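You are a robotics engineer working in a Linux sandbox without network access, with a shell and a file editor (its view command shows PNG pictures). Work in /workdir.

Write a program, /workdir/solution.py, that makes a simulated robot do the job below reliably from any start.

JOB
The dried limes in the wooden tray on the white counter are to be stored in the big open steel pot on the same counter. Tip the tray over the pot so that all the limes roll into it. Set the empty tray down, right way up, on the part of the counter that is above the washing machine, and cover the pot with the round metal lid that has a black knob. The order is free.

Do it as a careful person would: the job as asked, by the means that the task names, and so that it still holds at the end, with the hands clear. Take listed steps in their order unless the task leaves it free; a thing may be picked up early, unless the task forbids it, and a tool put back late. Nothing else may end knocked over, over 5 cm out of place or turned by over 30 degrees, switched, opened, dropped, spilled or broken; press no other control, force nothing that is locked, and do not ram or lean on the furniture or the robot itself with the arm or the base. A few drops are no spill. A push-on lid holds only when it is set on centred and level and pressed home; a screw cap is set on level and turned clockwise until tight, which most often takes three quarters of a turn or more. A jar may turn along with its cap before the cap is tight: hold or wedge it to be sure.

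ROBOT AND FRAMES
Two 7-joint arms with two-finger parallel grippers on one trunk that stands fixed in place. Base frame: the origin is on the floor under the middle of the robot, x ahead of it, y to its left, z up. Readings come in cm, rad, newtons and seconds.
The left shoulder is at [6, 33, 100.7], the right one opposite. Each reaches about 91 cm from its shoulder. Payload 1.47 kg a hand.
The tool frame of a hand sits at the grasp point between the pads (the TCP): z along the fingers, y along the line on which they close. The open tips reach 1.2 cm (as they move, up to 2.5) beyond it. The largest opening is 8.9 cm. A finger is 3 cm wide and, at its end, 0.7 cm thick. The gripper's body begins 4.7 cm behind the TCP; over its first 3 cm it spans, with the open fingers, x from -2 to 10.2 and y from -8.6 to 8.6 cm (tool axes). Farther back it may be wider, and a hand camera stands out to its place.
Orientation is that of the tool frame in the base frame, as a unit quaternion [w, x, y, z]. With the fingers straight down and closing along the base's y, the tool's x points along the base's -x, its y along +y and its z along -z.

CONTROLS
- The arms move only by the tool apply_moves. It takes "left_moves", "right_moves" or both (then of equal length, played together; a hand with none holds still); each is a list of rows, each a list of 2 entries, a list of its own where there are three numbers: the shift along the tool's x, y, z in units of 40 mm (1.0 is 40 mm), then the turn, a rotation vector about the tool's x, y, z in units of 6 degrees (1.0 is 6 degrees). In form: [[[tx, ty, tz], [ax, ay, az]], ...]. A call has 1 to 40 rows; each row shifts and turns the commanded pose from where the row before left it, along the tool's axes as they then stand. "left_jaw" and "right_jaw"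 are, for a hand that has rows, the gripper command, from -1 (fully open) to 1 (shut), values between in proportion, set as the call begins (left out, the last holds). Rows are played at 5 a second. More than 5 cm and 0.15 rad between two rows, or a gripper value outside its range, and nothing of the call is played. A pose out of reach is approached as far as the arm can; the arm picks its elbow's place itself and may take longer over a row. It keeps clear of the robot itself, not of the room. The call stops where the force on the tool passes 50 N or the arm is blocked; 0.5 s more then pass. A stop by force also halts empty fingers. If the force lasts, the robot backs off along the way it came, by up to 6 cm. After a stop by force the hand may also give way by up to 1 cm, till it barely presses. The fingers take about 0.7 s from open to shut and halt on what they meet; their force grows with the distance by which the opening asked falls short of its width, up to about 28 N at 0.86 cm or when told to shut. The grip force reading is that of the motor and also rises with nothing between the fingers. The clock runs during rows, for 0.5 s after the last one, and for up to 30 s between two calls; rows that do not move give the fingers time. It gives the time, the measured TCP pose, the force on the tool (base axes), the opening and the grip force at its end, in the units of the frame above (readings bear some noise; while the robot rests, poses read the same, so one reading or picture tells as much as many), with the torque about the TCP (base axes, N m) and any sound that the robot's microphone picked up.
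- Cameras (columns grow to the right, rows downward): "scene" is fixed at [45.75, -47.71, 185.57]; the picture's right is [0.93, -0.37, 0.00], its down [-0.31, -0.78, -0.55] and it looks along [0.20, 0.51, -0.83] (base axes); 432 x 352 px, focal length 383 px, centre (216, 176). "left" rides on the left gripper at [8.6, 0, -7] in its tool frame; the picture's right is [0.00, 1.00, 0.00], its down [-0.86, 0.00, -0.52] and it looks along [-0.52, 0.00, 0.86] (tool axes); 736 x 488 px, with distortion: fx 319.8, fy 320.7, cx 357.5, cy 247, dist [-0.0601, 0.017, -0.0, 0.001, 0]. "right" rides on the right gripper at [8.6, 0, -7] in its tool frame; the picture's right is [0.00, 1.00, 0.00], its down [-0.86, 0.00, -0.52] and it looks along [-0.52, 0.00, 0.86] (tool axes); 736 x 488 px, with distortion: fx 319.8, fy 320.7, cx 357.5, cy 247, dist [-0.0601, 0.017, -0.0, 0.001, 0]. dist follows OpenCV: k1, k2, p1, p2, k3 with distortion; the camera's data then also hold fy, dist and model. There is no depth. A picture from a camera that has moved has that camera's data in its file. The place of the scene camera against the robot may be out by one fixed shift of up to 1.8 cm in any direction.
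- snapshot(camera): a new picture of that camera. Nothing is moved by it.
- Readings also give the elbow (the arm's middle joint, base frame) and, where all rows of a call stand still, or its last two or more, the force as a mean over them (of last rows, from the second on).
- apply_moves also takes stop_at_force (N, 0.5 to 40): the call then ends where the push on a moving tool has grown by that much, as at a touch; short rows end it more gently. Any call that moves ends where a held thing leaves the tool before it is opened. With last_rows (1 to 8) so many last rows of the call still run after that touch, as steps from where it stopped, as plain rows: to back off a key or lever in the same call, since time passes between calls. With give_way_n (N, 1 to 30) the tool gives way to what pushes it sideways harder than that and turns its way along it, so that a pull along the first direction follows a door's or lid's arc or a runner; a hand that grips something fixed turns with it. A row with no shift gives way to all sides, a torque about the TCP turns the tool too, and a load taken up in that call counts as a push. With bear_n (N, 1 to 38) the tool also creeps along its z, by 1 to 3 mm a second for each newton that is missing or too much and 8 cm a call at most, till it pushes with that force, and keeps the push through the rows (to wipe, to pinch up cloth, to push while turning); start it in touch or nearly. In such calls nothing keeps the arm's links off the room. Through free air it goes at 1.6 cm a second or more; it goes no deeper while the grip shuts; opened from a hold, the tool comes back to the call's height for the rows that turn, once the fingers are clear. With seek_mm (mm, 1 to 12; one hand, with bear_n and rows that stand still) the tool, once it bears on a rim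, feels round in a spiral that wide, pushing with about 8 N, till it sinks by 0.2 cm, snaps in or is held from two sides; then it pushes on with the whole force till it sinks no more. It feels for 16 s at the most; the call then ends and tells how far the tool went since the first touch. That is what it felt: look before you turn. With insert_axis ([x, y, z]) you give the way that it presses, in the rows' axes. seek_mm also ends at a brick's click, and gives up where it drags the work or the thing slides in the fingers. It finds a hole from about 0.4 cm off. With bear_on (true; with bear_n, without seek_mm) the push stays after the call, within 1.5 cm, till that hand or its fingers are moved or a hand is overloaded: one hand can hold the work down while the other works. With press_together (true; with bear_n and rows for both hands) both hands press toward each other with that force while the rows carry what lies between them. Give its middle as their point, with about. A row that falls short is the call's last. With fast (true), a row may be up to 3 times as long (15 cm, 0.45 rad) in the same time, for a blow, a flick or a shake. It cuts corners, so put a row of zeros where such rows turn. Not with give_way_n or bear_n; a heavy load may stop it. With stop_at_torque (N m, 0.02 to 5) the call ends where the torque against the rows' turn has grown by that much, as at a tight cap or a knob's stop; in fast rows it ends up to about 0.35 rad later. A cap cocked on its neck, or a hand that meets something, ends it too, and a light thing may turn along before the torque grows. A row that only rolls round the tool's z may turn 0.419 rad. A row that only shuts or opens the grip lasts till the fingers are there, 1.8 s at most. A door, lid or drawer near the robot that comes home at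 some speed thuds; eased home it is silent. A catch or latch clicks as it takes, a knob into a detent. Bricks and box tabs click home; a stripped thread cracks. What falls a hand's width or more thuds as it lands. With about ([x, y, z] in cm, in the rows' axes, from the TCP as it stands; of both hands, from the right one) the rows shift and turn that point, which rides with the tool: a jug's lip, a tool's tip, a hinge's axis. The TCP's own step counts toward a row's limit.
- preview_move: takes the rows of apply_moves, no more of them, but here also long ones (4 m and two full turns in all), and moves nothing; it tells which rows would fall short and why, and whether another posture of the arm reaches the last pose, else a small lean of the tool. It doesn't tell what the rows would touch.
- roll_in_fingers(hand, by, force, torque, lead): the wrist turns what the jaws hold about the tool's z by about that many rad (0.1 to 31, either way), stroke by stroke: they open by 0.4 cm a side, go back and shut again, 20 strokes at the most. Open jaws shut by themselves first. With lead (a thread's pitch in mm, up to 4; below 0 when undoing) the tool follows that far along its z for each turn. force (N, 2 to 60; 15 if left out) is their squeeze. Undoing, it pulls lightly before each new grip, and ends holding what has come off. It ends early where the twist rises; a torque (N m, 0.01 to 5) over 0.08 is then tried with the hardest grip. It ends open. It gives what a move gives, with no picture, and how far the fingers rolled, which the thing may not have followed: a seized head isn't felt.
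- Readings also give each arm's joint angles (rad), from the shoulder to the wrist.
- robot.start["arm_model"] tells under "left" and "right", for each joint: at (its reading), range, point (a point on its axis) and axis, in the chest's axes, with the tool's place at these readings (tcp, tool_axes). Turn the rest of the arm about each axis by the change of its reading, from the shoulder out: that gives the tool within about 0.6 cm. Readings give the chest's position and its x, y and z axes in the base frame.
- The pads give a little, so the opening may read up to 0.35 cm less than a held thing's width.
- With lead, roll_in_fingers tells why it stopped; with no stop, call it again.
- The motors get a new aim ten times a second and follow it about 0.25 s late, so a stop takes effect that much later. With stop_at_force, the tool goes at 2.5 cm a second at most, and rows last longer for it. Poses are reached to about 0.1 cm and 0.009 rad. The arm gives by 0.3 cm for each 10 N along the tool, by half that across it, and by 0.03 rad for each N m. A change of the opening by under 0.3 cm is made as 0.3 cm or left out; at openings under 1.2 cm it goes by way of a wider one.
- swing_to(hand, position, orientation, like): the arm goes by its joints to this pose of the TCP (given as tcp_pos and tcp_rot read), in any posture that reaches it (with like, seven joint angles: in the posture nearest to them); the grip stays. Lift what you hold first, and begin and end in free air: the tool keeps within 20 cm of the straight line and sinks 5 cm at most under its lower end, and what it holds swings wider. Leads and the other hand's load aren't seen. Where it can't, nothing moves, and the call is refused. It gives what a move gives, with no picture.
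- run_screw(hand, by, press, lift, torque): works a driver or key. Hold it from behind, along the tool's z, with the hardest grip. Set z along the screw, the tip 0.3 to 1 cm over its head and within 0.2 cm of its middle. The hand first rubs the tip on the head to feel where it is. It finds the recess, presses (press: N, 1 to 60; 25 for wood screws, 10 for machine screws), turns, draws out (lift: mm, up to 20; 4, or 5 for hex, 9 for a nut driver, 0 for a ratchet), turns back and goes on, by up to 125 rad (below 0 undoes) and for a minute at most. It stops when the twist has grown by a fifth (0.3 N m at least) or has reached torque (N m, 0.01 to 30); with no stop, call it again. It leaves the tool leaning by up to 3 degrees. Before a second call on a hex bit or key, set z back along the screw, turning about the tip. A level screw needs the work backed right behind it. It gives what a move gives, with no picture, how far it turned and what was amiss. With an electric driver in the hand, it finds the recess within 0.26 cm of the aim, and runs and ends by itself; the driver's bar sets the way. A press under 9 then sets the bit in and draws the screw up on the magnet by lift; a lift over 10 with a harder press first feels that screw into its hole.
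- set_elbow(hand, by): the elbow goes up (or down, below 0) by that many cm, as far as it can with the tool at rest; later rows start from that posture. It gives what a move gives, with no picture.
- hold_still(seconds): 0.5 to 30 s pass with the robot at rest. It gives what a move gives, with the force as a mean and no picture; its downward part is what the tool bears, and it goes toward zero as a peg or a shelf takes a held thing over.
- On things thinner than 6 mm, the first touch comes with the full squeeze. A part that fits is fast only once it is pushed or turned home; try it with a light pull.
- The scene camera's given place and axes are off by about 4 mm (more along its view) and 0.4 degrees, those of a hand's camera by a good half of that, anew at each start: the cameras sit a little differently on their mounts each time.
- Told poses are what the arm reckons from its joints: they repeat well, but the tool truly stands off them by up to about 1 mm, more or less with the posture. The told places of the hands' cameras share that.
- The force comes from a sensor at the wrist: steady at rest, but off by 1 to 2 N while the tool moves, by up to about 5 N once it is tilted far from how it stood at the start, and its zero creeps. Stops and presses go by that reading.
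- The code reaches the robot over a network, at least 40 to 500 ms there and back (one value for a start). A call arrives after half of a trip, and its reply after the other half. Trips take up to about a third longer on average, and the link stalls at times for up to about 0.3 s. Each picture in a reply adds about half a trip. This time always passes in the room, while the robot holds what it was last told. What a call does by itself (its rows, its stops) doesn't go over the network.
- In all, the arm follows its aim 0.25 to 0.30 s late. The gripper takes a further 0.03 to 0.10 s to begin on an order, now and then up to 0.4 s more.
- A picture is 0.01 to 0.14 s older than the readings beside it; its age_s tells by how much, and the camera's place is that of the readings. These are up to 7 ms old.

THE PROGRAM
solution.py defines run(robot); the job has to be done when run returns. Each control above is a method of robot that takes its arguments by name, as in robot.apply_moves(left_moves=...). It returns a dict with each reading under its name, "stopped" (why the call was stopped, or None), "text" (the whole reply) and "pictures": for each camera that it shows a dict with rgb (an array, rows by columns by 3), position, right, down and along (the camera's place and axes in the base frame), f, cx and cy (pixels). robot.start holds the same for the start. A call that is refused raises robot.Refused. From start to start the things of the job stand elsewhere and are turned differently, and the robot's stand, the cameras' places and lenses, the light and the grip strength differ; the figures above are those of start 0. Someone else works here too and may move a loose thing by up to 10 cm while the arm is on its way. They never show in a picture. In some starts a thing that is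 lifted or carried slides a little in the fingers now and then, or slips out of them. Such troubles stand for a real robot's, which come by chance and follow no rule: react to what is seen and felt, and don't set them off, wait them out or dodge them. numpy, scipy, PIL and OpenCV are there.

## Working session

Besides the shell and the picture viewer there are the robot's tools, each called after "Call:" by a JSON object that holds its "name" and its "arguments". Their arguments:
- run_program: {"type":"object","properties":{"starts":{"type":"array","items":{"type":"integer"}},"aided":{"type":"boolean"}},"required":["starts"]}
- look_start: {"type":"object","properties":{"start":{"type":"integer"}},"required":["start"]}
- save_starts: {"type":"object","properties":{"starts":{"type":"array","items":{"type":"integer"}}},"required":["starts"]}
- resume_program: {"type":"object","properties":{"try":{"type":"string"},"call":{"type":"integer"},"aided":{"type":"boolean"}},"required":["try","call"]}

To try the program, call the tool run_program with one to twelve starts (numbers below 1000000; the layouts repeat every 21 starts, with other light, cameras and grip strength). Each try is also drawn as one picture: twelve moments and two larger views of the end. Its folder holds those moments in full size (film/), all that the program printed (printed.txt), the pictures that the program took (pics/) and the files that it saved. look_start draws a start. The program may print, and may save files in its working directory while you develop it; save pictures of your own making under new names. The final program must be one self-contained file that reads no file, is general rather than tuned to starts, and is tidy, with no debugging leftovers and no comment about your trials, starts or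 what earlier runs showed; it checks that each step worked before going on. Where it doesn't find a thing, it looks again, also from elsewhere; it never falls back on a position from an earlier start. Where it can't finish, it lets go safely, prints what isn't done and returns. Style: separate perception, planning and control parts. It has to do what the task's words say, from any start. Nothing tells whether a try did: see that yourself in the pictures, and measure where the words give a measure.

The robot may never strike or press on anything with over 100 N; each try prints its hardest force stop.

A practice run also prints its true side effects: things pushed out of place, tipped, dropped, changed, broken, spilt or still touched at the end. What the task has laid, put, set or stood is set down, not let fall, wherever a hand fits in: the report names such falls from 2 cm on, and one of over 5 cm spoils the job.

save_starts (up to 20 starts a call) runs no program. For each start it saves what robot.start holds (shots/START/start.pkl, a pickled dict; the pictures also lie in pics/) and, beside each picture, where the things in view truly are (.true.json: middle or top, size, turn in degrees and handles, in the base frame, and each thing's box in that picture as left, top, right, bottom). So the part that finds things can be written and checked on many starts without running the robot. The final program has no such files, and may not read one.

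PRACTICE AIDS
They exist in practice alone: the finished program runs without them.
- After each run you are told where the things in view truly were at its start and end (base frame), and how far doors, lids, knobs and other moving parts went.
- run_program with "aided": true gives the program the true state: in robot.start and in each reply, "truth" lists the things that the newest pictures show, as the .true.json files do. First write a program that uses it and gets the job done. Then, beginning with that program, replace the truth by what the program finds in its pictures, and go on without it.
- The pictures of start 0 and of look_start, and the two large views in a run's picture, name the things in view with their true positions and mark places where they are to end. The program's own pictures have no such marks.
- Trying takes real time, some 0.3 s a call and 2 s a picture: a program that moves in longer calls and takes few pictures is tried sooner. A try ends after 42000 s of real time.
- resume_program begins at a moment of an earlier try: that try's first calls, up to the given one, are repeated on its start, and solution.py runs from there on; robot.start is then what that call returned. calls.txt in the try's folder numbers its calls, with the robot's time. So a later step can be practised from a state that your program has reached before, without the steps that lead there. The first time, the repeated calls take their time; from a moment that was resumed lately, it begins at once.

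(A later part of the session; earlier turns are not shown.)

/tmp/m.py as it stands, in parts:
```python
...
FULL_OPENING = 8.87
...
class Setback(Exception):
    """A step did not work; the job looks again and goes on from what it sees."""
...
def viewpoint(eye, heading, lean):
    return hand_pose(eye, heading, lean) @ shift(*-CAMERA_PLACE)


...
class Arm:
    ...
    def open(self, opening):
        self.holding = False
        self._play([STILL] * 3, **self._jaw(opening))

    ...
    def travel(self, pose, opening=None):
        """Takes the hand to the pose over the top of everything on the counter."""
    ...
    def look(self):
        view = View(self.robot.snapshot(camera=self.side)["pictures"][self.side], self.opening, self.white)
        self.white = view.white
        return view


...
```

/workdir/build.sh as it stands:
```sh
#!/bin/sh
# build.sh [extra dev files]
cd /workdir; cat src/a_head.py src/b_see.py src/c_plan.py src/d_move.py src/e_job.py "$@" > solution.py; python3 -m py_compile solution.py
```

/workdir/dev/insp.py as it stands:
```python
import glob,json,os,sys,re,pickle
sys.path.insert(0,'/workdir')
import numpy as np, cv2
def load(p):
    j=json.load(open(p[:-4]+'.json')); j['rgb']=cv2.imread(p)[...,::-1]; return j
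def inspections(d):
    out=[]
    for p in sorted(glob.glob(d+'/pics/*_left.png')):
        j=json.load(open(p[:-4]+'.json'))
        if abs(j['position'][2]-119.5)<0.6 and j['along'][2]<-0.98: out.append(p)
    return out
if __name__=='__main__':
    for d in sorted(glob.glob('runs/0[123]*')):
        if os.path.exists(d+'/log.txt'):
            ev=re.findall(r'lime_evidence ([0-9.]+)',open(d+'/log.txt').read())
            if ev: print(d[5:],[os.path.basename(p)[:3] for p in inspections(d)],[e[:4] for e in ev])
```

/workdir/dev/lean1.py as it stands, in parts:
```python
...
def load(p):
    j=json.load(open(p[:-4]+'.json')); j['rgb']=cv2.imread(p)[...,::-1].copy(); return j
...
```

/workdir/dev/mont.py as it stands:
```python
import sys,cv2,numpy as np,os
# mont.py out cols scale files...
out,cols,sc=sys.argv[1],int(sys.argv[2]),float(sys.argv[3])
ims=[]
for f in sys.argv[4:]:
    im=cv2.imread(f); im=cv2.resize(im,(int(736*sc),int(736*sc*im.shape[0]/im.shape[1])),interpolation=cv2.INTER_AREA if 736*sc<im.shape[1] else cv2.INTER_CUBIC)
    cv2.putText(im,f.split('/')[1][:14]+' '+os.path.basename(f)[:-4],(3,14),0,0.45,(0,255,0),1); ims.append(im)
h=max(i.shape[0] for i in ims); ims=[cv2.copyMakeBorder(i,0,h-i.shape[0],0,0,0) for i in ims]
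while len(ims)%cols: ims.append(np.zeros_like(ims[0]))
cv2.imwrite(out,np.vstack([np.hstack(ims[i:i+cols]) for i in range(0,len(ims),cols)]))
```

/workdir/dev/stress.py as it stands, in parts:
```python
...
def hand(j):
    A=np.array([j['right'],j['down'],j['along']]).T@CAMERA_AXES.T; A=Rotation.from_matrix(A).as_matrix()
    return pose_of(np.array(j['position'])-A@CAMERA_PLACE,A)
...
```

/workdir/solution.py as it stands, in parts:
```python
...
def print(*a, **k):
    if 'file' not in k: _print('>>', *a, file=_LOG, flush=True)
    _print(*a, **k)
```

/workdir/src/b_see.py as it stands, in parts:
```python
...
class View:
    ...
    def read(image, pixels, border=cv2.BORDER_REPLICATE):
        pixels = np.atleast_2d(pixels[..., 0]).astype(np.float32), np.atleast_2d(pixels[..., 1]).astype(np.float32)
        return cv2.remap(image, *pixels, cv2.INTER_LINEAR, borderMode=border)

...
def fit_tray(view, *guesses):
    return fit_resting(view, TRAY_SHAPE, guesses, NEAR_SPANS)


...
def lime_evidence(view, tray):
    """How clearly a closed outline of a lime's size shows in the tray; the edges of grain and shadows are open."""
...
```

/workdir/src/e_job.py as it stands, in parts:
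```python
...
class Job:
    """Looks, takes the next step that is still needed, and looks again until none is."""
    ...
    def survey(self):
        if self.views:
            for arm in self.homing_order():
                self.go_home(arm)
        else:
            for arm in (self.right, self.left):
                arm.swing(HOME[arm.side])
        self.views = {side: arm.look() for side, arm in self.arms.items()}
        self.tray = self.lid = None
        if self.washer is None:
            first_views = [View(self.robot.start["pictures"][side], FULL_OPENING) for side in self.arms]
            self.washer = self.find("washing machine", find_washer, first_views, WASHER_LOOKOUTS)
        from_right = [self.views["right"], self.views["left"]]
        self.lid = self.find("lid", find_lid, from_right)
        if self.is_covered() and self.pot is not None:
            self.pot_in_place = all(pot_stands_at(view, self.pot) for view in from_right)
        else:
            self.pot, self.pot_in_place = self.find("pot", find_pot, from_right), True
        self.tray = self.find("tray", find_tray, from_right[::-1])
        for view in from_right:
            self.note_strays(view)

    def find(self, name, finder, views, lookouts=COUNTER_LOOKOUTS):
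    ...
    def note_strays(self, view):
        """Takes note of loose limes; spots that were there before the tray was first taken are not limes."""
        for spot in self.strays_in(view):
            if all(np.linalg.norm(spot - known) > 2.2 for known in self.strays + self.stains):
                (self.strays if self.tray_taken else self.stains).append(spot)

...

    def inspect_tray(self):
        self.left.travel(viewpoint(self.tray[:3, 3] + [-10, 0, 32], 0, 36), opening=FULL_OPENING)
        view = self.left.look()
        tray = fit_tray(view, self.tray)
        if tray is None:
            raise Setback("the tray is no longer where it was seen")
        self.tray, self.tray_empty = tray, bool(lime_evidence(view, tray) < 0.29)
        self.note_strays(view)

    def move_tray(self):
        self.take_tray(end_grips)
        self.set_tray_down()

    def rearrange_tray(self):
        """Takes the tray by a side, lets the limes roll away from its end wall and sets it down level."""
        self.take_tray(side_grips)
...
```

```bash
cd /workdir && cat dev/potpics.py && python3 dev/potpics.py runs/053_* && grep -h held_tray runs/053_*/log.txt | cut -c1-140
```

```text
import sys,glob,json,cv2,numpy as np
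# last close look into the pot and the tray inspection of each try
tiles=[]
for d in sys.argv[1:]:
    P=[(p,json.load(open(p[:-4]+'.json'))) for p in sorted(glob.glob(d+'/pics/*_left.png'))]
    t=[p for p,j in P if abs(j['position'][2]-119.5)<0.6 and j['along'][2]<-0.98][-1]
    R=[(p,json.load(open(p[:-4]+'.json'))) for p in sorted(glob.glob(d+'/pics/*_right.png'))]
    q=[p for p,j in R if j['position'][2]>124 and j['position'][0]>58 and abs(j['along'][1])<0.4][-1]
    a=cv2.resize(cv2.imread(t)[0:400,180:580],(200,200),interpolation=cv2.INTER_AREA); b=cv2.resize(cv2.imread(q)[30:430,160:560],(200,200),interpolation=cv2.INTER_AREA)
    e=cv2.resize(cv2.imread(R[-1][0])[20:340,40:360],(200,200),interpolation=cv2.INTER_AREA)
    im=np.hstack([a,b,e]); cv2.putText(im,d.split('_')[-1],(3,14),0,0.5,(0,255,0),1); tiles.append(im)
while len(tiles)%3: tiles.append(tiles[0]*0)
cv2.imwrite('v/a.png',np.vstack([np.hstack(tiles[i:i+3]) for i in range(0,len(tiles),3)]))
     held_tray [-0.32, 13.25, 3.59] yaw 0.0 tilt 155.1 | z96.15 [2.69, -1.33, -0.09, 0.03, -0.03] s0.37 v1.00
     held_tray [-0.39, 13.25, 3.49] yaw 0.0 tilt 155.1 | z98.00 [0.13, 1.0, -0.13, -0.88, 0.3] s0.21 v1.00
     held_tray [-0.36, 13.25, 3.53] yaw 0.0 tilt 154.5 | z97.60 [-6.84, -1.74, 0.01, -2.36, 0.07] s0.13 v1.00
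     held_tray [-0.02, 13.2, 3.54] yaw 0.0 tilt 154.8 | z96.61 [5.49, -0.4, -0.01, 0.08, -0.13] s0.36 v1.00
     held_tray [0.39, 13.2, 4.26] yaw 0.0 tilt 155.5 | z97.87 [7.96, -1.07, -0.13, 0.67, 0.22] s0.26 v1.00
     held_tray [0.38, 13.2, 4.63] yaw 0.0 tilt 155.0 | z98.73 [-3.11, -5.28, 0.03, -2.7, -0.06] s0.19 v1.00
     held_tray [-0.76, 13.23, 3.85] yaw 0.1 tilt 155.4 | z95.29 [0.3, -1.54, -0.35, 0.56, 0.36] s0.33 v1.00
     held_tray [-0.93, 13.23, 3.81] yaw 0.1 tilt 154.9 | z97.28 [0.28, 0.14, -0.04, 0.13, 0.11] s0.22 v1.00
     held_tray [-0.87, 13.23, 3.79] yaw 0.1 tilt 154.1 | z99.05 [-0.56, -1.83, 0.02, -2.91, -0.02] s0.19 v1.00
     held_tray [-0.46, 13.33, 3.73] yaw -0.1 tilt 154.7 | z97.33 [1.74, 2.06, 0.01, -1.9, -0.01] s0.16 v1.00
     held_tray [-0.44, 13.33, 3.68] yaw -0.1 tilt 154.8 | z97.27 [1.07, 0.89, 0.01, -2.44, -0.02] s0.15 v1.00
     held_tray [-0.43, 13.33, 3.63] yaw -0.1 tilt 154.6 | z98.36 [-3.41, -3.04, 0.02, -2.56, -0.0] s0.16 v1.00
     held_tray [-0.28, 13.23, 3.38] yaw 0.1 tilt 155.3 | z96.27 [2.39, -0.91, -0.17, -0.22, 0.09] s0.35 v1.00
     held_tray [-0.44, 13.23, 4.23] yaw 0.1 tilt 155.5 | z97.10 [-2.98, -2.25, -0.1, -0.25, 0.22] s0.06 v1.00
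     held_tray [-0.37, 13.23, 4.39] yaw 0.1 tilt 154.6 | z98.99 [-2.63, -2.91, 0.02, -3.14, 0.01] s0.17 v1.00
     held_tray [0.08, 13.25, 3.83] yaw -0.1 tilt 154.8 | z96.44 [5.93, -0.05, 0.03, 0.35, -0.17] s0.36 v1.00
     held_tray [0.17, 13.25, 3.5] yaw -0.1 tilt 155.6 | z97.98 [-3.99, 0.26, -0.18, -1.49, 0.37] s0.26 v1.00
     held_tray [0.07, 13.25, 3.42] yaw -0.1 tilt 155.5 | z98.15 [0.65, 1.75, 0.01, -1.51, -0.02] s0.24 v1.00
     held_tray [-0.04, 13.27, 3.2] yaw -0.1 tilt 154.7 | z96.61 [2.72, -0.42, -0.01, -0.61, -0.12] s0.34 v1.00
     held_tray [-0.04, 13.27, 3.25] yaw -0.1 tilt 155.2 | z97.76 [-2.3, 1.08, -0.13, -1.05, 0.17] s0.25 v1.00
     held_tray [-0.05, 13.27, 3.22] yaw -0.1 tilt 155.0 | z97.25 [-6.35, -1.17, 0.0, -1.96, 0.02] s0.15 v1.00
     held_tray [-0.79, 13.24, 2.7] yaw -0.0 tilt 155.5 | z96.14 [-5.0, -0.0, -0.28, -1.56, 0.2] s0.33 v1.00
     held_tray [-1.06, 13.24, 2.93] yaw -0.0 tilt 155.3 | z97.67 [-5.35, 2.68, -0.13, -1.52, 0.05] s0.26 v1.00
     held_tray [-0.9, 13.24, 3.05] yaw -0.0 tilt 154.7 | z98.16 [-3.68, -2.81, 0.01, -2.73, 0.05] s0.18 v1.00
     held_tray [0.26, 13.34, 3.3] yaw -0.3 tilt 154.1 | z96.96 [6.42, -0.38, 0.07, -0.46, -0.2] s0.34 v1.00
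     held_tray [0.39, 13.34, 3.15] yaw -0.4 tilt 155.1 | z97.97 [-2.58, 0.68, -0.11, -1.59, 0.18] s0.26 v1.00
     held_tray [0.26, 13.34, 2.96] yaw -0.3 tilt 155.0 | z97.80 [1.01, 2.11, 0.01, -1.22, 0.0] s0.25 v1.00
     held_tray [-0.6, 13.27, 3.38] yaw -0.1 tilt 155.5 | z96.64 [-2.34, 1.57, 0.01, -1.53, 0.02] s0.23 v1.00
     held_tray [-0.23, 13.27, 3.37] yaw -0.2 tilt 156.1 | z97.97 [-0.41, 1.3, -0.03, -1.03, 0.03] s0.27 v1.00
     held_tray [-0.3, 13.27, 3.26] yaw -0.1 tilt 155.4 | z97.63 [-1.59, 0.81, 0.02, -1.55, 0.04] s0.25 v1.00
```

View /workdir/v/a.png

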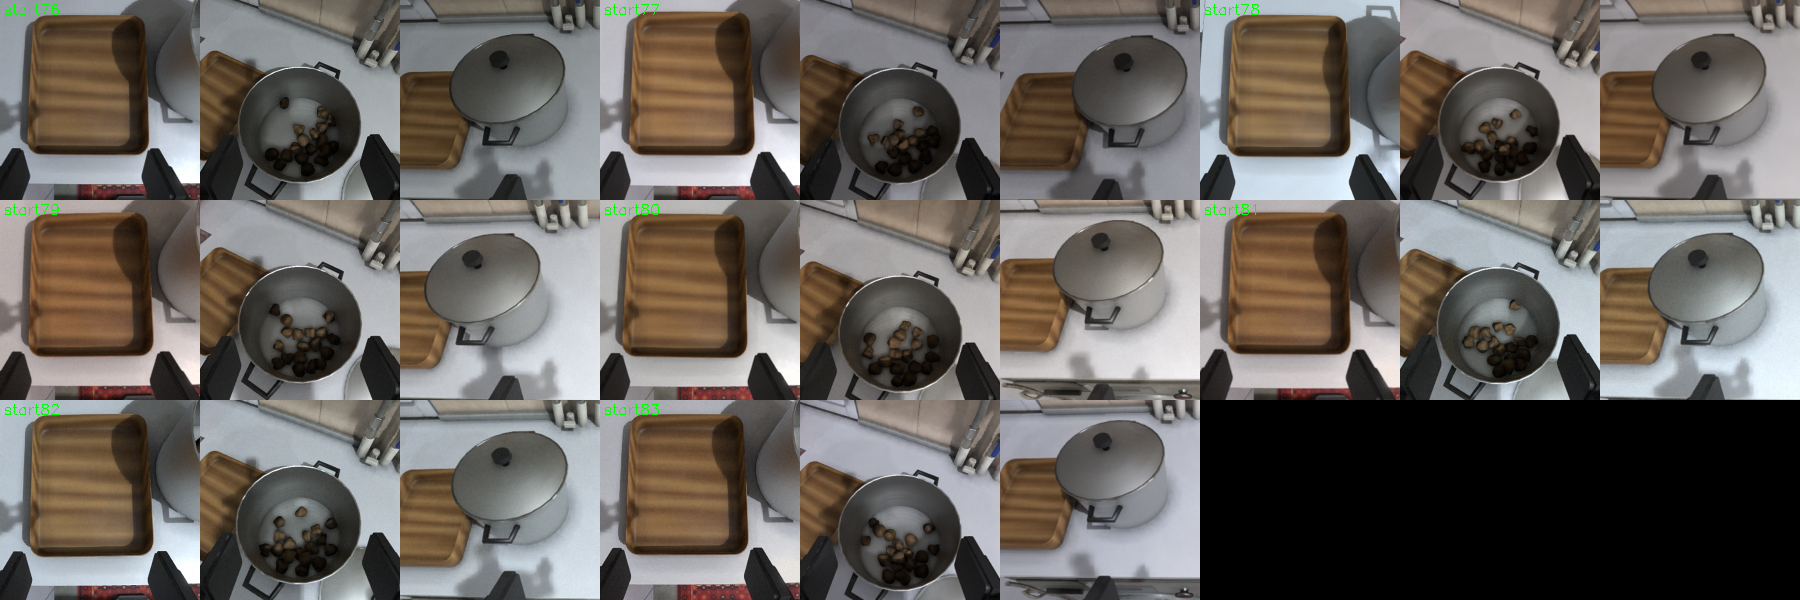

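```bash
cd /workdir && grep -n -A12 "^25 apply" runs/053_start78/log.txt | cut -c1-170; grep -B3 -n lime_evidence runs/053_start83/log.txt | cut -c1-150; ls runs/053_start83/pics | grep png; grep -h lime_evidence runs/0[3-5]*/log.txt | awk '{printf "%.2f\n",$2}' | sort | uniq -c
```

```text
41:25 apply l 11 stop_at_force=6.00 t 67.2 [60.3, 29.25, 90.81] f [-0.1, 1.3, -1.8] q 0.6 0.4 -0.4 1.8 -0.3 1.1 1.9 w 0.31 stopped in row 10 (left hand): the force on the
42-26 apply l 3 left_jaw=0.50 t 68.6 [60.32, 29.23, 90.83] f [0.08, 1.16, 0.51] q 0.6 0.4 -0.4 1.8 -0.3 1.1 1.9 w 2.21  
43-27 apply l 3 t 69.8 [60.31, 29.23, 96.78] f [0.1, 0.9, 0.4] q 0.6 0.3 -0.4 1.7 -0.3 1.3 1.9 w 2.21  
44-28 apply l 5 t 71.4 [60.23, 29.23, 110.48] f [0.3, 0.7, 0.2] q 0.6 0.3 -0.4 1.3 -0.3 1.6 1.8 w 2.21  
45-29 apply l 17 left_jaw=-1.00 t 75.5 [60.72, 30.02, 108.85] f [-1.4, 0.6, 0.5] q 0.6 -0.2 -0.5 2.2 -0.3 0.6 0.3 w 8.89  
46-30 snap left
47-     fit_tray None | z87.19 [1.37, 2.06, -0.31, 0.0, 0.0, -0.31] s0.42 v0.98
48->> Setback: the tray is no longer where it was seen
49-31 apply l 1 t 76.5 [60.7, 30.03, 110.47] f [-1.3, -0.2, 0.7] q 0.6 -0.2 -0.5 2.1 -0.3 0.6 0.3 w 8.89  
50-32 apply l 7 left_jaw=-1.00 t 78.7 [45.86, 33.05, 120.97] f [-2.0, 0.1, 0.6] q 0.4 -0.9 -0.3 2.5 -0.6 0.6 0.4 w 8.89  
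51-33 apply r 13 right_jaw=-1.00 t 82.0 [48.86, -14.02, 120.85] f [-0.4, 0.2, -0.2] q -0.1 -0.7 0.5 2.3 -0.1 0.5 0.5 w 8.89  
52-34 snap left
53-35 snap right
45-29 apply l 16 left_jaw=-1.00 t 80.4 [65.64, 30.35, 108.88] f [-0.3, 0.2, 0.1] q 0.6 -0.0 -0.5 2.0 -0.1 0.6 0.1 w 8.88  
46-30 snap left
47-     fit_tray [78.78, 31.11, 87.5] yaw 89.3 tilt 0.0 | z86.90 [0.28, 0.81, -0.6, 0.0, 0.0, -0.66] s0.98 v0.98
48:     lime_evidence 0.29020643 
--
94-60 apply l 17 left_jaw=-1.00 t 160.5 [65.69, 30.36, 108.77] f [-0.1, 0.4, 0.0] q -0.1 -0.0 0.1 2.0 -0.0 0.6 0.1 w 8.88  
95-61 snap left
96-     fit_tray [78.85, 30.63, 87.5] yaw 90.1 tilt 0.0 | z86.90 [0.35, 0.33, -0.6, 0.0, 0.0, 0.08] s0.99 v0.99
97:     lime_evidence 0.19822314 
000_left.png
000_right.png
000_scene.png
004_left.png
005_right.png
009_left.png
017_right.png
020_right.png
028_right.png
030_right.png
041_left.png
046_left.png
047_right.png
051_left.png
058_right.png
061_right.png
069_right.png
071_right.png
081_left.png
085_left.png
086_right.png
089_right.png
092_right.png
099_left.png
102_right.png
110_left.png
111_right.png
      1 0.09
      1 0.10
     11 0.11
      6 0.12
     10 0.13
     10 0.14
      8 0.15
      4 0.16
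      5 0.17
      3 0.18
      4 0.19
      3 0.20
      1 0.21
      1 0.25
      1 0.27
      2 0.28
      3 0.29
      1 0.38
      1 0.49
```

```bash
cd /workdir && python3 dev/mont.py v/b.png 2 1.0 runs/053_start83/pics/041_left.png runs/053_start83/pics/081_left.png && grep -H lime_evidence runs/0[3-5]*/log.txt | awk '$3>0.22'; cat dev/limeset.py
```

```text
runs/030_start13/log.txt:     lime_evidence 0.4940083 
runs/030_start13/log.txt:     lime_evidence 0.29209644 
runs/030_start13/log.txt:     lime_evidence 0.3761675 
runs/031_start12/log.txt:     lime_evidence 0.2850161 
runs/031_start12/log.txt:     lime_evidence 0.27098033 
runs/033_start28/log.txt:     lime_evidence 0.25307408 
runs/048_start5/log.txt:     lime_evidence 0.2751975 
runs/049_start17/log.txt:     lime_evidence 0.28241387 
runs/053_start83/log.txt:     lime_evidence 0.29020643 
import sys; sys.path[:0]=['/tmp','/workdir/dev']
from m import *
from insp import load
import pickle,os
EMPTY='016_start0/041 017_start2/079 017_start3/040 017_start4/039 017_start5/040 017_start6/039 017_start7/099 019_start3/040 025_start10/048 025_start11/056 025_start12/039 025_start13/041 025_start2/040 025_start7/040 025_start8/039 025_start9/063 026_start4/060 027_start4/139 028_start5/106 028_start7/106 029_start12/056 029_start13/058 029_start9/074'.split()
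ONE='029_start12/094 029_start12/120 029_start12/227 029_start13/086 029_start13/196 029_start9/102 029_start9/224 030_start13/280 030_start13/308 030_start13/337 031_start12/312 031_start12/340 031_start12/369 028_start5/069 028_start7/069'.split()
def get(n):
    d,k=n.split('/'); v=View(load(f'/workdir/runs/{d}/pics/{k}_left.png'),8.87)
    return v,find_tray(v)
```

View /workdir/v/b.png

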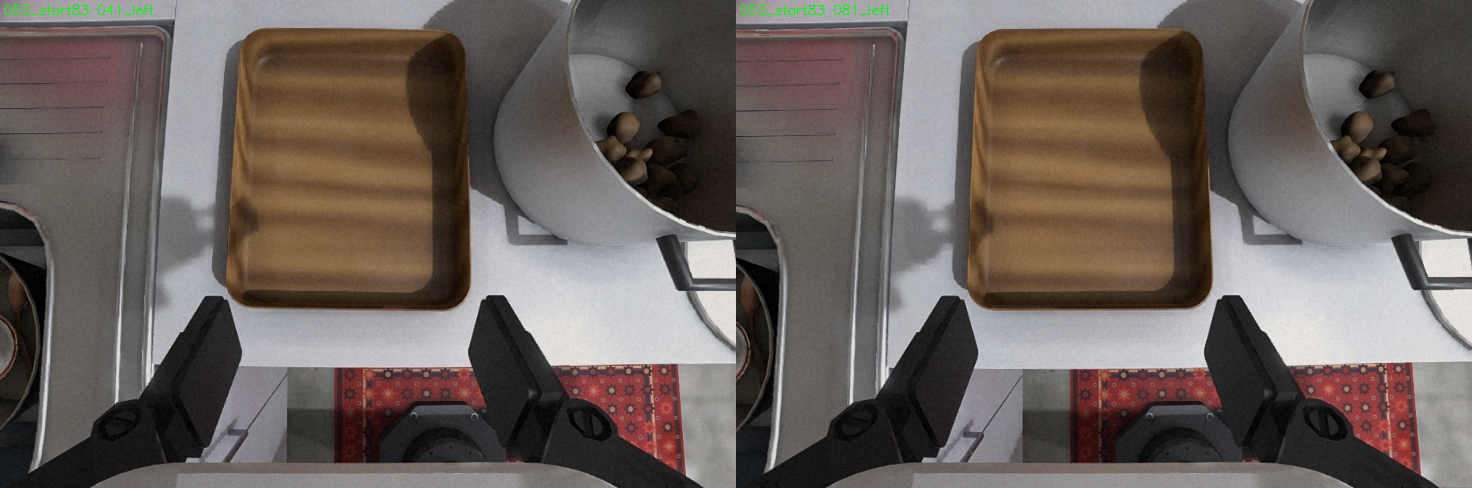

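```bash
cd /workdir && python3 - <<'E'
p='src/e_job.py'
s=open(p).read()
old=s[s.index('    def inspect_tray(self):'):s.index('    def move_tray(self):')]
new='''    def inspect_tray(self):
        """Looks for limes in the tray; a second look from aside tells a lime from a shadow of the hand."""
        for aside in (0, 5):
            self.left.travel(viewpoint(self.tray[:3, 3] + [-10, aside, 32], 0, 36), opening=FULL_OPENING)
            view = self.left.look()
            tray = fit_tray(view, self.tray)
            if tray is None:
                raise Setback("the tray is no longer where it was seen")
            self.note_strays(view)
            if lime_evidence(view, tray) < 0.29:
                self.tray_empty = True
                return
        self.tray_empty = False

'''
new=new.replace('''            self.note_strays(view)
            if lime''','''            self.tray = tray
            self.note_strays(view)
            if lime''')
open(p,'w').write(s.replace(old,new))
E
ls dev; head -40 dev/x4.py dev/x5.py
```

```text
brief.sh
cam.py
ctl.py
droop.py
e1.py
e2.py
e3.py
e4.py
e5.py
e6.py
extremes.py
hook.py
insp.py
kin.py
lean1.py
lean2.py
lidstat.py
limeset.py
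mont.py
ov.py
potpics.py
sol_037.py
sol_045.py
src_045
stress.py
t1.py
t2.py
t3.py
t4.py
t5.py
t6.py
t7.py
t_swing.py
tp.py
tq.py
x1.py
x2.py
x3.py
x4.py
x5.py
x6.py
x7.py
x8.py
x9.py
==> dev/x4.py <==

_job_run = _run
def _trouble(robot):
    job = Job(robot); job.survey(); A = job.left
    job.take_tray(); P = A.pose
    piv = shift(*P[:3, 3])
    A.move(piv @ turn('x', -38) @ inverse(piv) @ P, turn_step=3); A.wait(5)
    A.move(P, turn_step=3)
    A.move(moved(job.tray @ job.tray_grip, UP * 2)); A.feel(-UP * 4, 6); A.open(2.2); A.move(moved(A.pose, UP * 6))
    job.go_home(A); job.go_home(job.right)
    L('=========')
    # first pour stops short; first covering is off
    tip, put = Job.tip_tray, Job.set_lid_down
    def tip2(s, first, last, pace, raised=0.0):
        if s.pours == 1 and last > 100: last = SHORT
        tip(s, first, last, pace, raised)
    def put2(s, place):
        put(s, moved(place, [0.8, -1.0, 0]) if s.coverings == 0 else place)
    Job.tip_tray, Job.set_lid_down = tip2, put2
    _job_run(robot)
_run = _trouble
SHORT = 72

==> dev/x5.py <==

def _trouble(robot):
    job = Job(robot); A = job.left
    job.washer = Washer(53.5, 5.0); job.views = {'a': 1}
    global LIMES
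    def retry(f):
        for _ in range(3):
            try: job.survey(); return f()
            except Setback as e: print('dev', e); job.let_go()
    def roll():
        job.take_tray(); job.tip_tray(0, 45, 2.5); A.wait(3); job.set_tray_down(); job.inspect_tray()
    retry(job.inspect_tray)
    for _ in range(2): retry(roll)
_run = _trouble
```

```bash
cd /workdir && cat > dev/x10.py <<'E'

_job_run = _run
def _trouble(robot):
    tip = Job.tip_tray
    def tip2(s, first, last, pace, raised=0.0):
        if last > 100 and s.pours < 4: last = (0, 84, 90, 96)[s.pours]
        tip(s, first, last, pace, raised)
    Job.tip_tray = tip2
    _job_run(robot)
_run = _trouble
E
./build.sh dev/hook.py dev/x10.py
```

```text
(no output)
```

Call:
{"name": "run_program", "arguments": {"starts": [2,3,5], "aided": true}}

```text
start 2: the program ran to its end; ended at 433 s after 184 calls; force stops 0; side effects: none; picture: runs/054_start2/film.png
truly, at the start (base frame, cm): dried lime tray middle [76.0, 33.0, 89.5], turned 0.0 degrees; festive pot middle [82.0, 5.0, 94.0], turned 0.0 degrees; dried lime middle [83.0, 41.8, 89.0], turned 179.0 degrees; dried lime middle [74.0, 41.3, 88.8], turned 74.0 degrees; dried lime middle [68.6, 43.0, 89.1], turned -167.0 degrees; dried lime middle [78.8, 36.8, 89.1], turned 144.0 degrees; dried lime middle [74.6, 36.4, 88.8], turned -17.0 degrees; dried lime middle [69.3, 38.9, 88.8], turned 133.0 degrees; dried lime middle [83.0, 32.5, 89.3], turned 171.0 degrees; dried lime middle [78.8, 33.3, 89.1], turned -108.0 degrees; dried lime middle [74.0, 33.1, 89.3], turned -174.0 degrees; dried lime middle [68.7, 32.1, 88.9], turned 157.0 degrees; dried lime middle [82.7, 28.2, 89.3], turned -6.0 degrees; dried lime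 middle [77.1, 28.4, 88.9], turned -91.0 degrees; dried lime middle [74.6, 28.4, 88.8], turned -140.0 degrees; dried lime middle [69.2, 29.2, 88.9], turned -179.0 degrees
truly, at the end (base frame, cm): dried lime tray middle [78.6, 30.1, 89.5], turned 90.0 degrees; festive pot middle [82.0, 5.0, 94.0], turned 0.0 degrees; festive pot lid middle [82.0, 4.8, 102.9], turned 92.0 degrees; washer power button middle [58.5, -18.5, 78.5], slid to -0.0 (shut 0.0, open 0.3)
truly, parts that move: washer power button slides from 0 (shut) to 3 (open) mm: -0 at the start, -0 to -0 on the way, -0 at the end
Setback: what the left hand held has slipped out
Setback: what the left hand held has slipped out
Done.

start 3: the program ran to its end; ended at 354 s after 157 calls; force stops 0; side effects: none; picture: runs/054_start3/film.png
truly, at the start (base frame, cm): dried lime tray middle [71.0, 28.0, 89.5], turned 0.0 degrees; festive pot middle [77.0, 0.0, 94.0], turned 0.0 degrees; dried lime middle [78.0, 36.8, 89.0], turned 179.0 degrees; dried lime middle [69.0, 36.3, 88.8], turned 74.0 degrees; dried lime middle [63.6, 38.0, 89.1], turned -167.0 degrees; dried lime middle [73.8, 31.8, 89.1], turned 144.0 degrees; dried lime middle [69.6, 31.4, 88.8], turned -17.0 degrees; dried lime middle [64.3, 33.9, 88.8], turned 133.0 degrees; dried lime middle [78.0, 27.5, 89.3], turned 171.0 degrees; dried lime middle [73.8, 28.3, 89.1], turned -108.0 degrees; dried lime middle [69.0, 28.1, 89.3], turned -174.0 degrees; dried lime middle [63.7, 27.1, 88.9], turned 157.0 degrees; dried lime middle [77.7, 23.2, 89.3], turned -6.0 degrees; dried lime middle [72.1, 23.4, 88.9], turned -91.0 degrees; dried lime middle [69.6, 23.4, 88.8], turned -140.0 degrees; dried lime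 middle [64.2, 24.2, 88.9], turned -179.0 degrees
truly, at the end (base frame, cm): dried lime tray middle [73.8, 25.2, 89.5], turned 90.0 degrees; festive pot middle [77.0, 0.0, 94.0], turned 0.0 degrees; festive pot lid middle [76.9, 0.1, 102.9], turned -165.0 degrees; boiler radiator heat knob middle [80.2, -11.1, 150.6], turned to 90.0 degrees (shut 0.0, open 180.0); washer power button middle [53.5, -23.5, 78.5], slid to -0.0 (shut 0.0, open 0.3); boiler tap heat knob middle [80.2, -6.5, 150.6], turned to 90.0 degrees (shut 0.0, open 180.0); boiler season knob middle [80.2, -1.9, 150.6], turned to 60.0 degrees (shut 0.0, open 120.0)
truly, parts that move: boiler radiator heat knob turns from 0 (shut) to 180 (open) degrees: 90 at the start, 90 to 90 on the way, 90 at the end; washer power button slides from 0 (shut) to 3 (open) mm: -0 at the start, -0 to -0 on the way, -0 at the end; boiler tap heat knob turns from 0 (shut) to 180 (open) degrees: 90 at the start, 90 to 90 on the way, 90 at the end; boiler season knob turns from 0 (shut) to 120 (open) degrees: 60 at the start, 60 to 60 on the way, 60 at the end
Done.

start 5: the program ran to its end; ended at 359 s after 156 calls; force stops 0; side effects: none; picture: runs/054_start5/film.png
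truly, at the start (base frame, cm): dried lime tray middle [71.0, 33.0, 89.5], turned 0.0 degrees; festive pot middle [77.0, 5.0, 94.0], turned 0.0 degrees; dried lime middle [78.0, 41.8, 89.0], turned 179.0 degrees; dried lime middle [69.0, 41.3, 88.8], turned 74.0 degrees; dried lime middle [63.6, 43.0, 89.1], turned -167.0 degrees; dried lime middle [73.8, 36.8, 89.1], turned 144.0 degrees; dried lime middle [69.6, 36.4, 88.8], turned -17.0 degrees; dried lime middle [64.3, 38.9, 88.8], turned 133.0 degrees; dried lime middle [78.0, 32.5, 89.3], turned 171.0 degrees; dried lime middle [73.8, 33.3, 89.1], turned -108.0 degrees; dried lime middle [69.0, 33.1, 89.3], turned -174.0 degrees; dried lime middle [63.7, 32.1, 88.9], turned 157.0 degrees; dried lime middle [77.7, 28.2, 89.3], turned -6.0 degrees; dried lime middle [72.1, 28.4, 88.9], turned -91.0 degrees; dried lime middle [69.6, 28.4, 88.8], turned -140.0 degrees; dried lime middle [64.2, 29.2, 88.9], turned -179.0 degrees
truly, at the end (base frame, cm): dried lime tray middle [72.7, 29.9, 89.5], turned 90.0 degrees; festive pot middle [77.0, 5.0, 94.0], turned 0.0 degrees; festive pot lid middle [76.9, 4.9, 102.9], turned -77.0 degrees; washer power button middle [53.5, -18.5, 78.5], slid to -0.0 (shut 0.0, open 0.3); boiler radiator heat knob middle [80.2, -6.1, 150.6], turned to 90.0 degrees (shut 0.0, open 180.0); washer programme dial middle [52.1, -10.2, 76.1], turned to 0.0 degrees (shut 0.0, open 240.0)
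truly, parts that move: washer power button slides from 0 (shut) to 3 (open) mm: -0 at the start, -0 to -0 on the way, -0 at the end; boiler radiator heat knob turns from 0 (shut) to 180 (open) degrees: 90 at the start, 90 to 90 on the way, 90 at the end; washer programme dial turns from 0 (shut) to 240 (open) degrees: 0 at the start, 0 to 0 on the way, 0 at the end
Done.
```

```bash
cd /workdir && for s in 2 3 5; do echo == $s; grep -E "lime_ev|>>|left the tool" runs/054_start$s/log.txt | cut -c1-150; done; python3 - <<'E'
import glob,json,cv2,numpy as np
rows=[]
for s in (2,3,5):
    d=f'runs/054_start{s}'
    P=[(p,json.load(open(p[:-4]+'.json'))) for p in sorted(glob.glob(d+'/pics/*_left.png'))]
    t=[p for p,j in P if abs(j['position'][2]-119.5)<0.6 and j['along'][2]<-0.98]
    ims=[cv2.resize(cv2.imread(p)[0:340,200:560],(216,204),interpolation=cv2.INTER_AREA) for p in t]
    while len(ims)<8: ims.append(ims[0]*0)
    rows.append(np.hstack(ims[:8]))
cv2.imwrite('v/b.png',np.vstack(rows))
E
```

```text
== 2
     lime_evidence 0.78186023 
     lime_evidence 0.64501625 
     lime_evidence 0.57479316 
     lime_evidence 0.6090306 
78 apply l 12 t 181.0 [65.35, 29.55, 98.78] f [0.0, 0.1, -0.3] q -2.1 -0.8 1.9 1.4 0.3 1.4 1.4 w 0.0 stopped in row 7 (left hand): the held thing left
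>> Setback: what the left hand held has slipped out
     lime_evidence 0.56599534 
     lime_evidence 0.5884664 
126 apply l 12 t 292.6 [65.48, 29.83, 97.96] f [0.2, 0.5, -0.5] q -0.4 0.7 1.0 1.3 -0.9 1.6 2.1 w 0.0 stopped in row 6 (left hand): the held thing lef
>> Setback: what the left hand held has slipped out
     lime_evidence 0.15031895 
>> Done.
== 3
     lime_evidence 0.67601246 
     lime_evidence 0.63975185 
     lime_evidence 0.8219251 
     lime_evidence 0.8562928 
     lime_evidence 0.8102435 
     lime_evidence 0.8812522 
     lime_evidence 0.12694965 
>> Done.
== 5
     lime_evidence 0.9379832 
     lime_evidence 0.950451 
     lime_evidence 0.8047065 
     lime_evidence 0.9371346 
     lime_evidence 0.7126171 
     lime_evidence 0.656405 
     lime_evidence 0.17565407 
>> Done.
```

View /workdir/v/b.png

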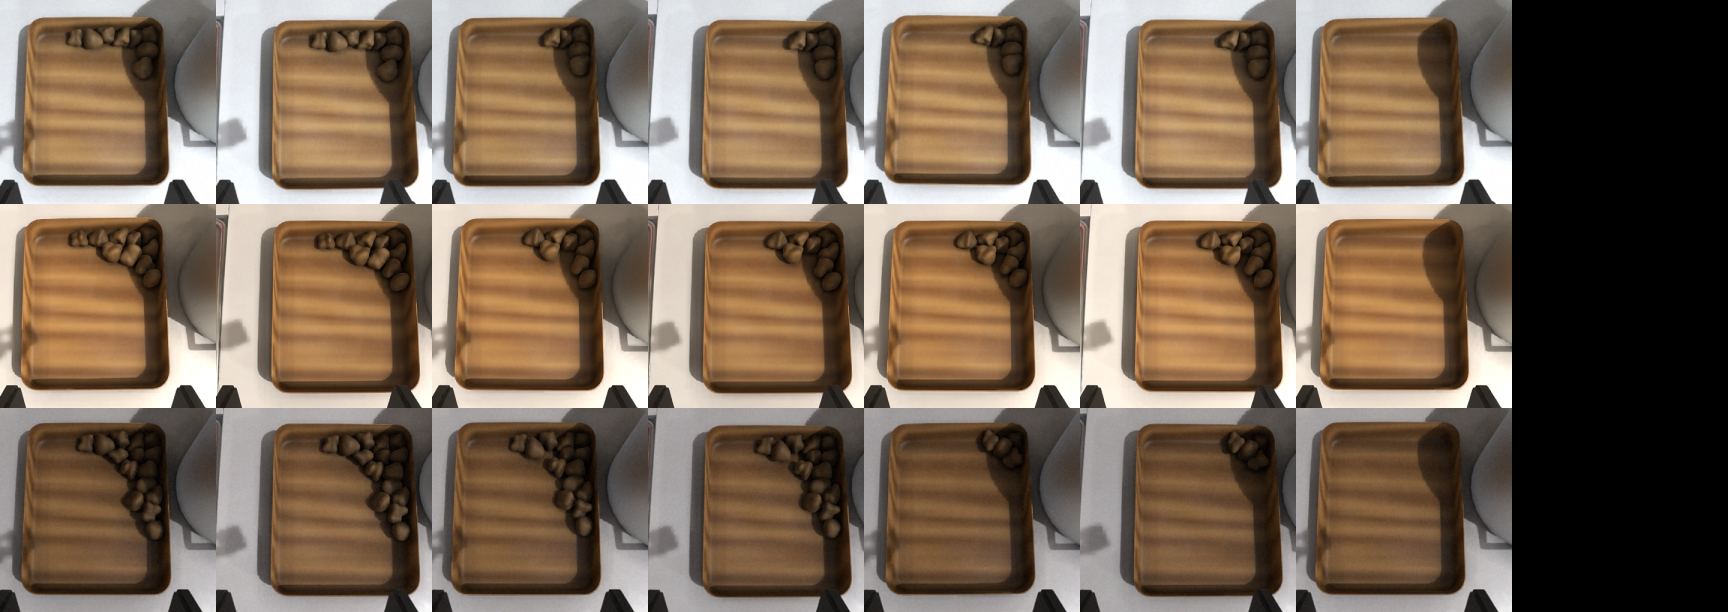

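```bash
cd /workdir && ./build.sh && awk 'length>120' solution.py; python3 -m pyflakes solution.py 2>&1 | head; python3 - <<'E'
import ast,re
s=open('/workdir/solution.py').read()
t=ast.parse(s)
names=set()
for n in ast.walk(t):
    if isinstance(n,(ast.FunctionDef,ast.ClassDef)): names.add(n.name)
    if isinstance(n,ast.Name) and isinstance(n.ctx,ast.Store): names.add(n.id)
    if isinstance(n,ast.Attribute) and isinstance(n.ctx,ast.Store): names.add(n.attr)
print([n for n in names if len(re.findall(r'\b'+n+r'\b',s))<2])
print(re.findall(r'.*(?:open\(["\']|truth|TODO|debug|trial).*',s))
E
md5sum solution.py; cp solution.py dev/sol_055.py; mkdir -p dev/src_055; cp src/*.py dev/src_055/; wc -l solution.py
```

```text
python3.13: No module named pyflakes
['run']
[]
43c01ce83e74cae9df815b59d7bcd5e1  solution.py
1270 solution.py
```

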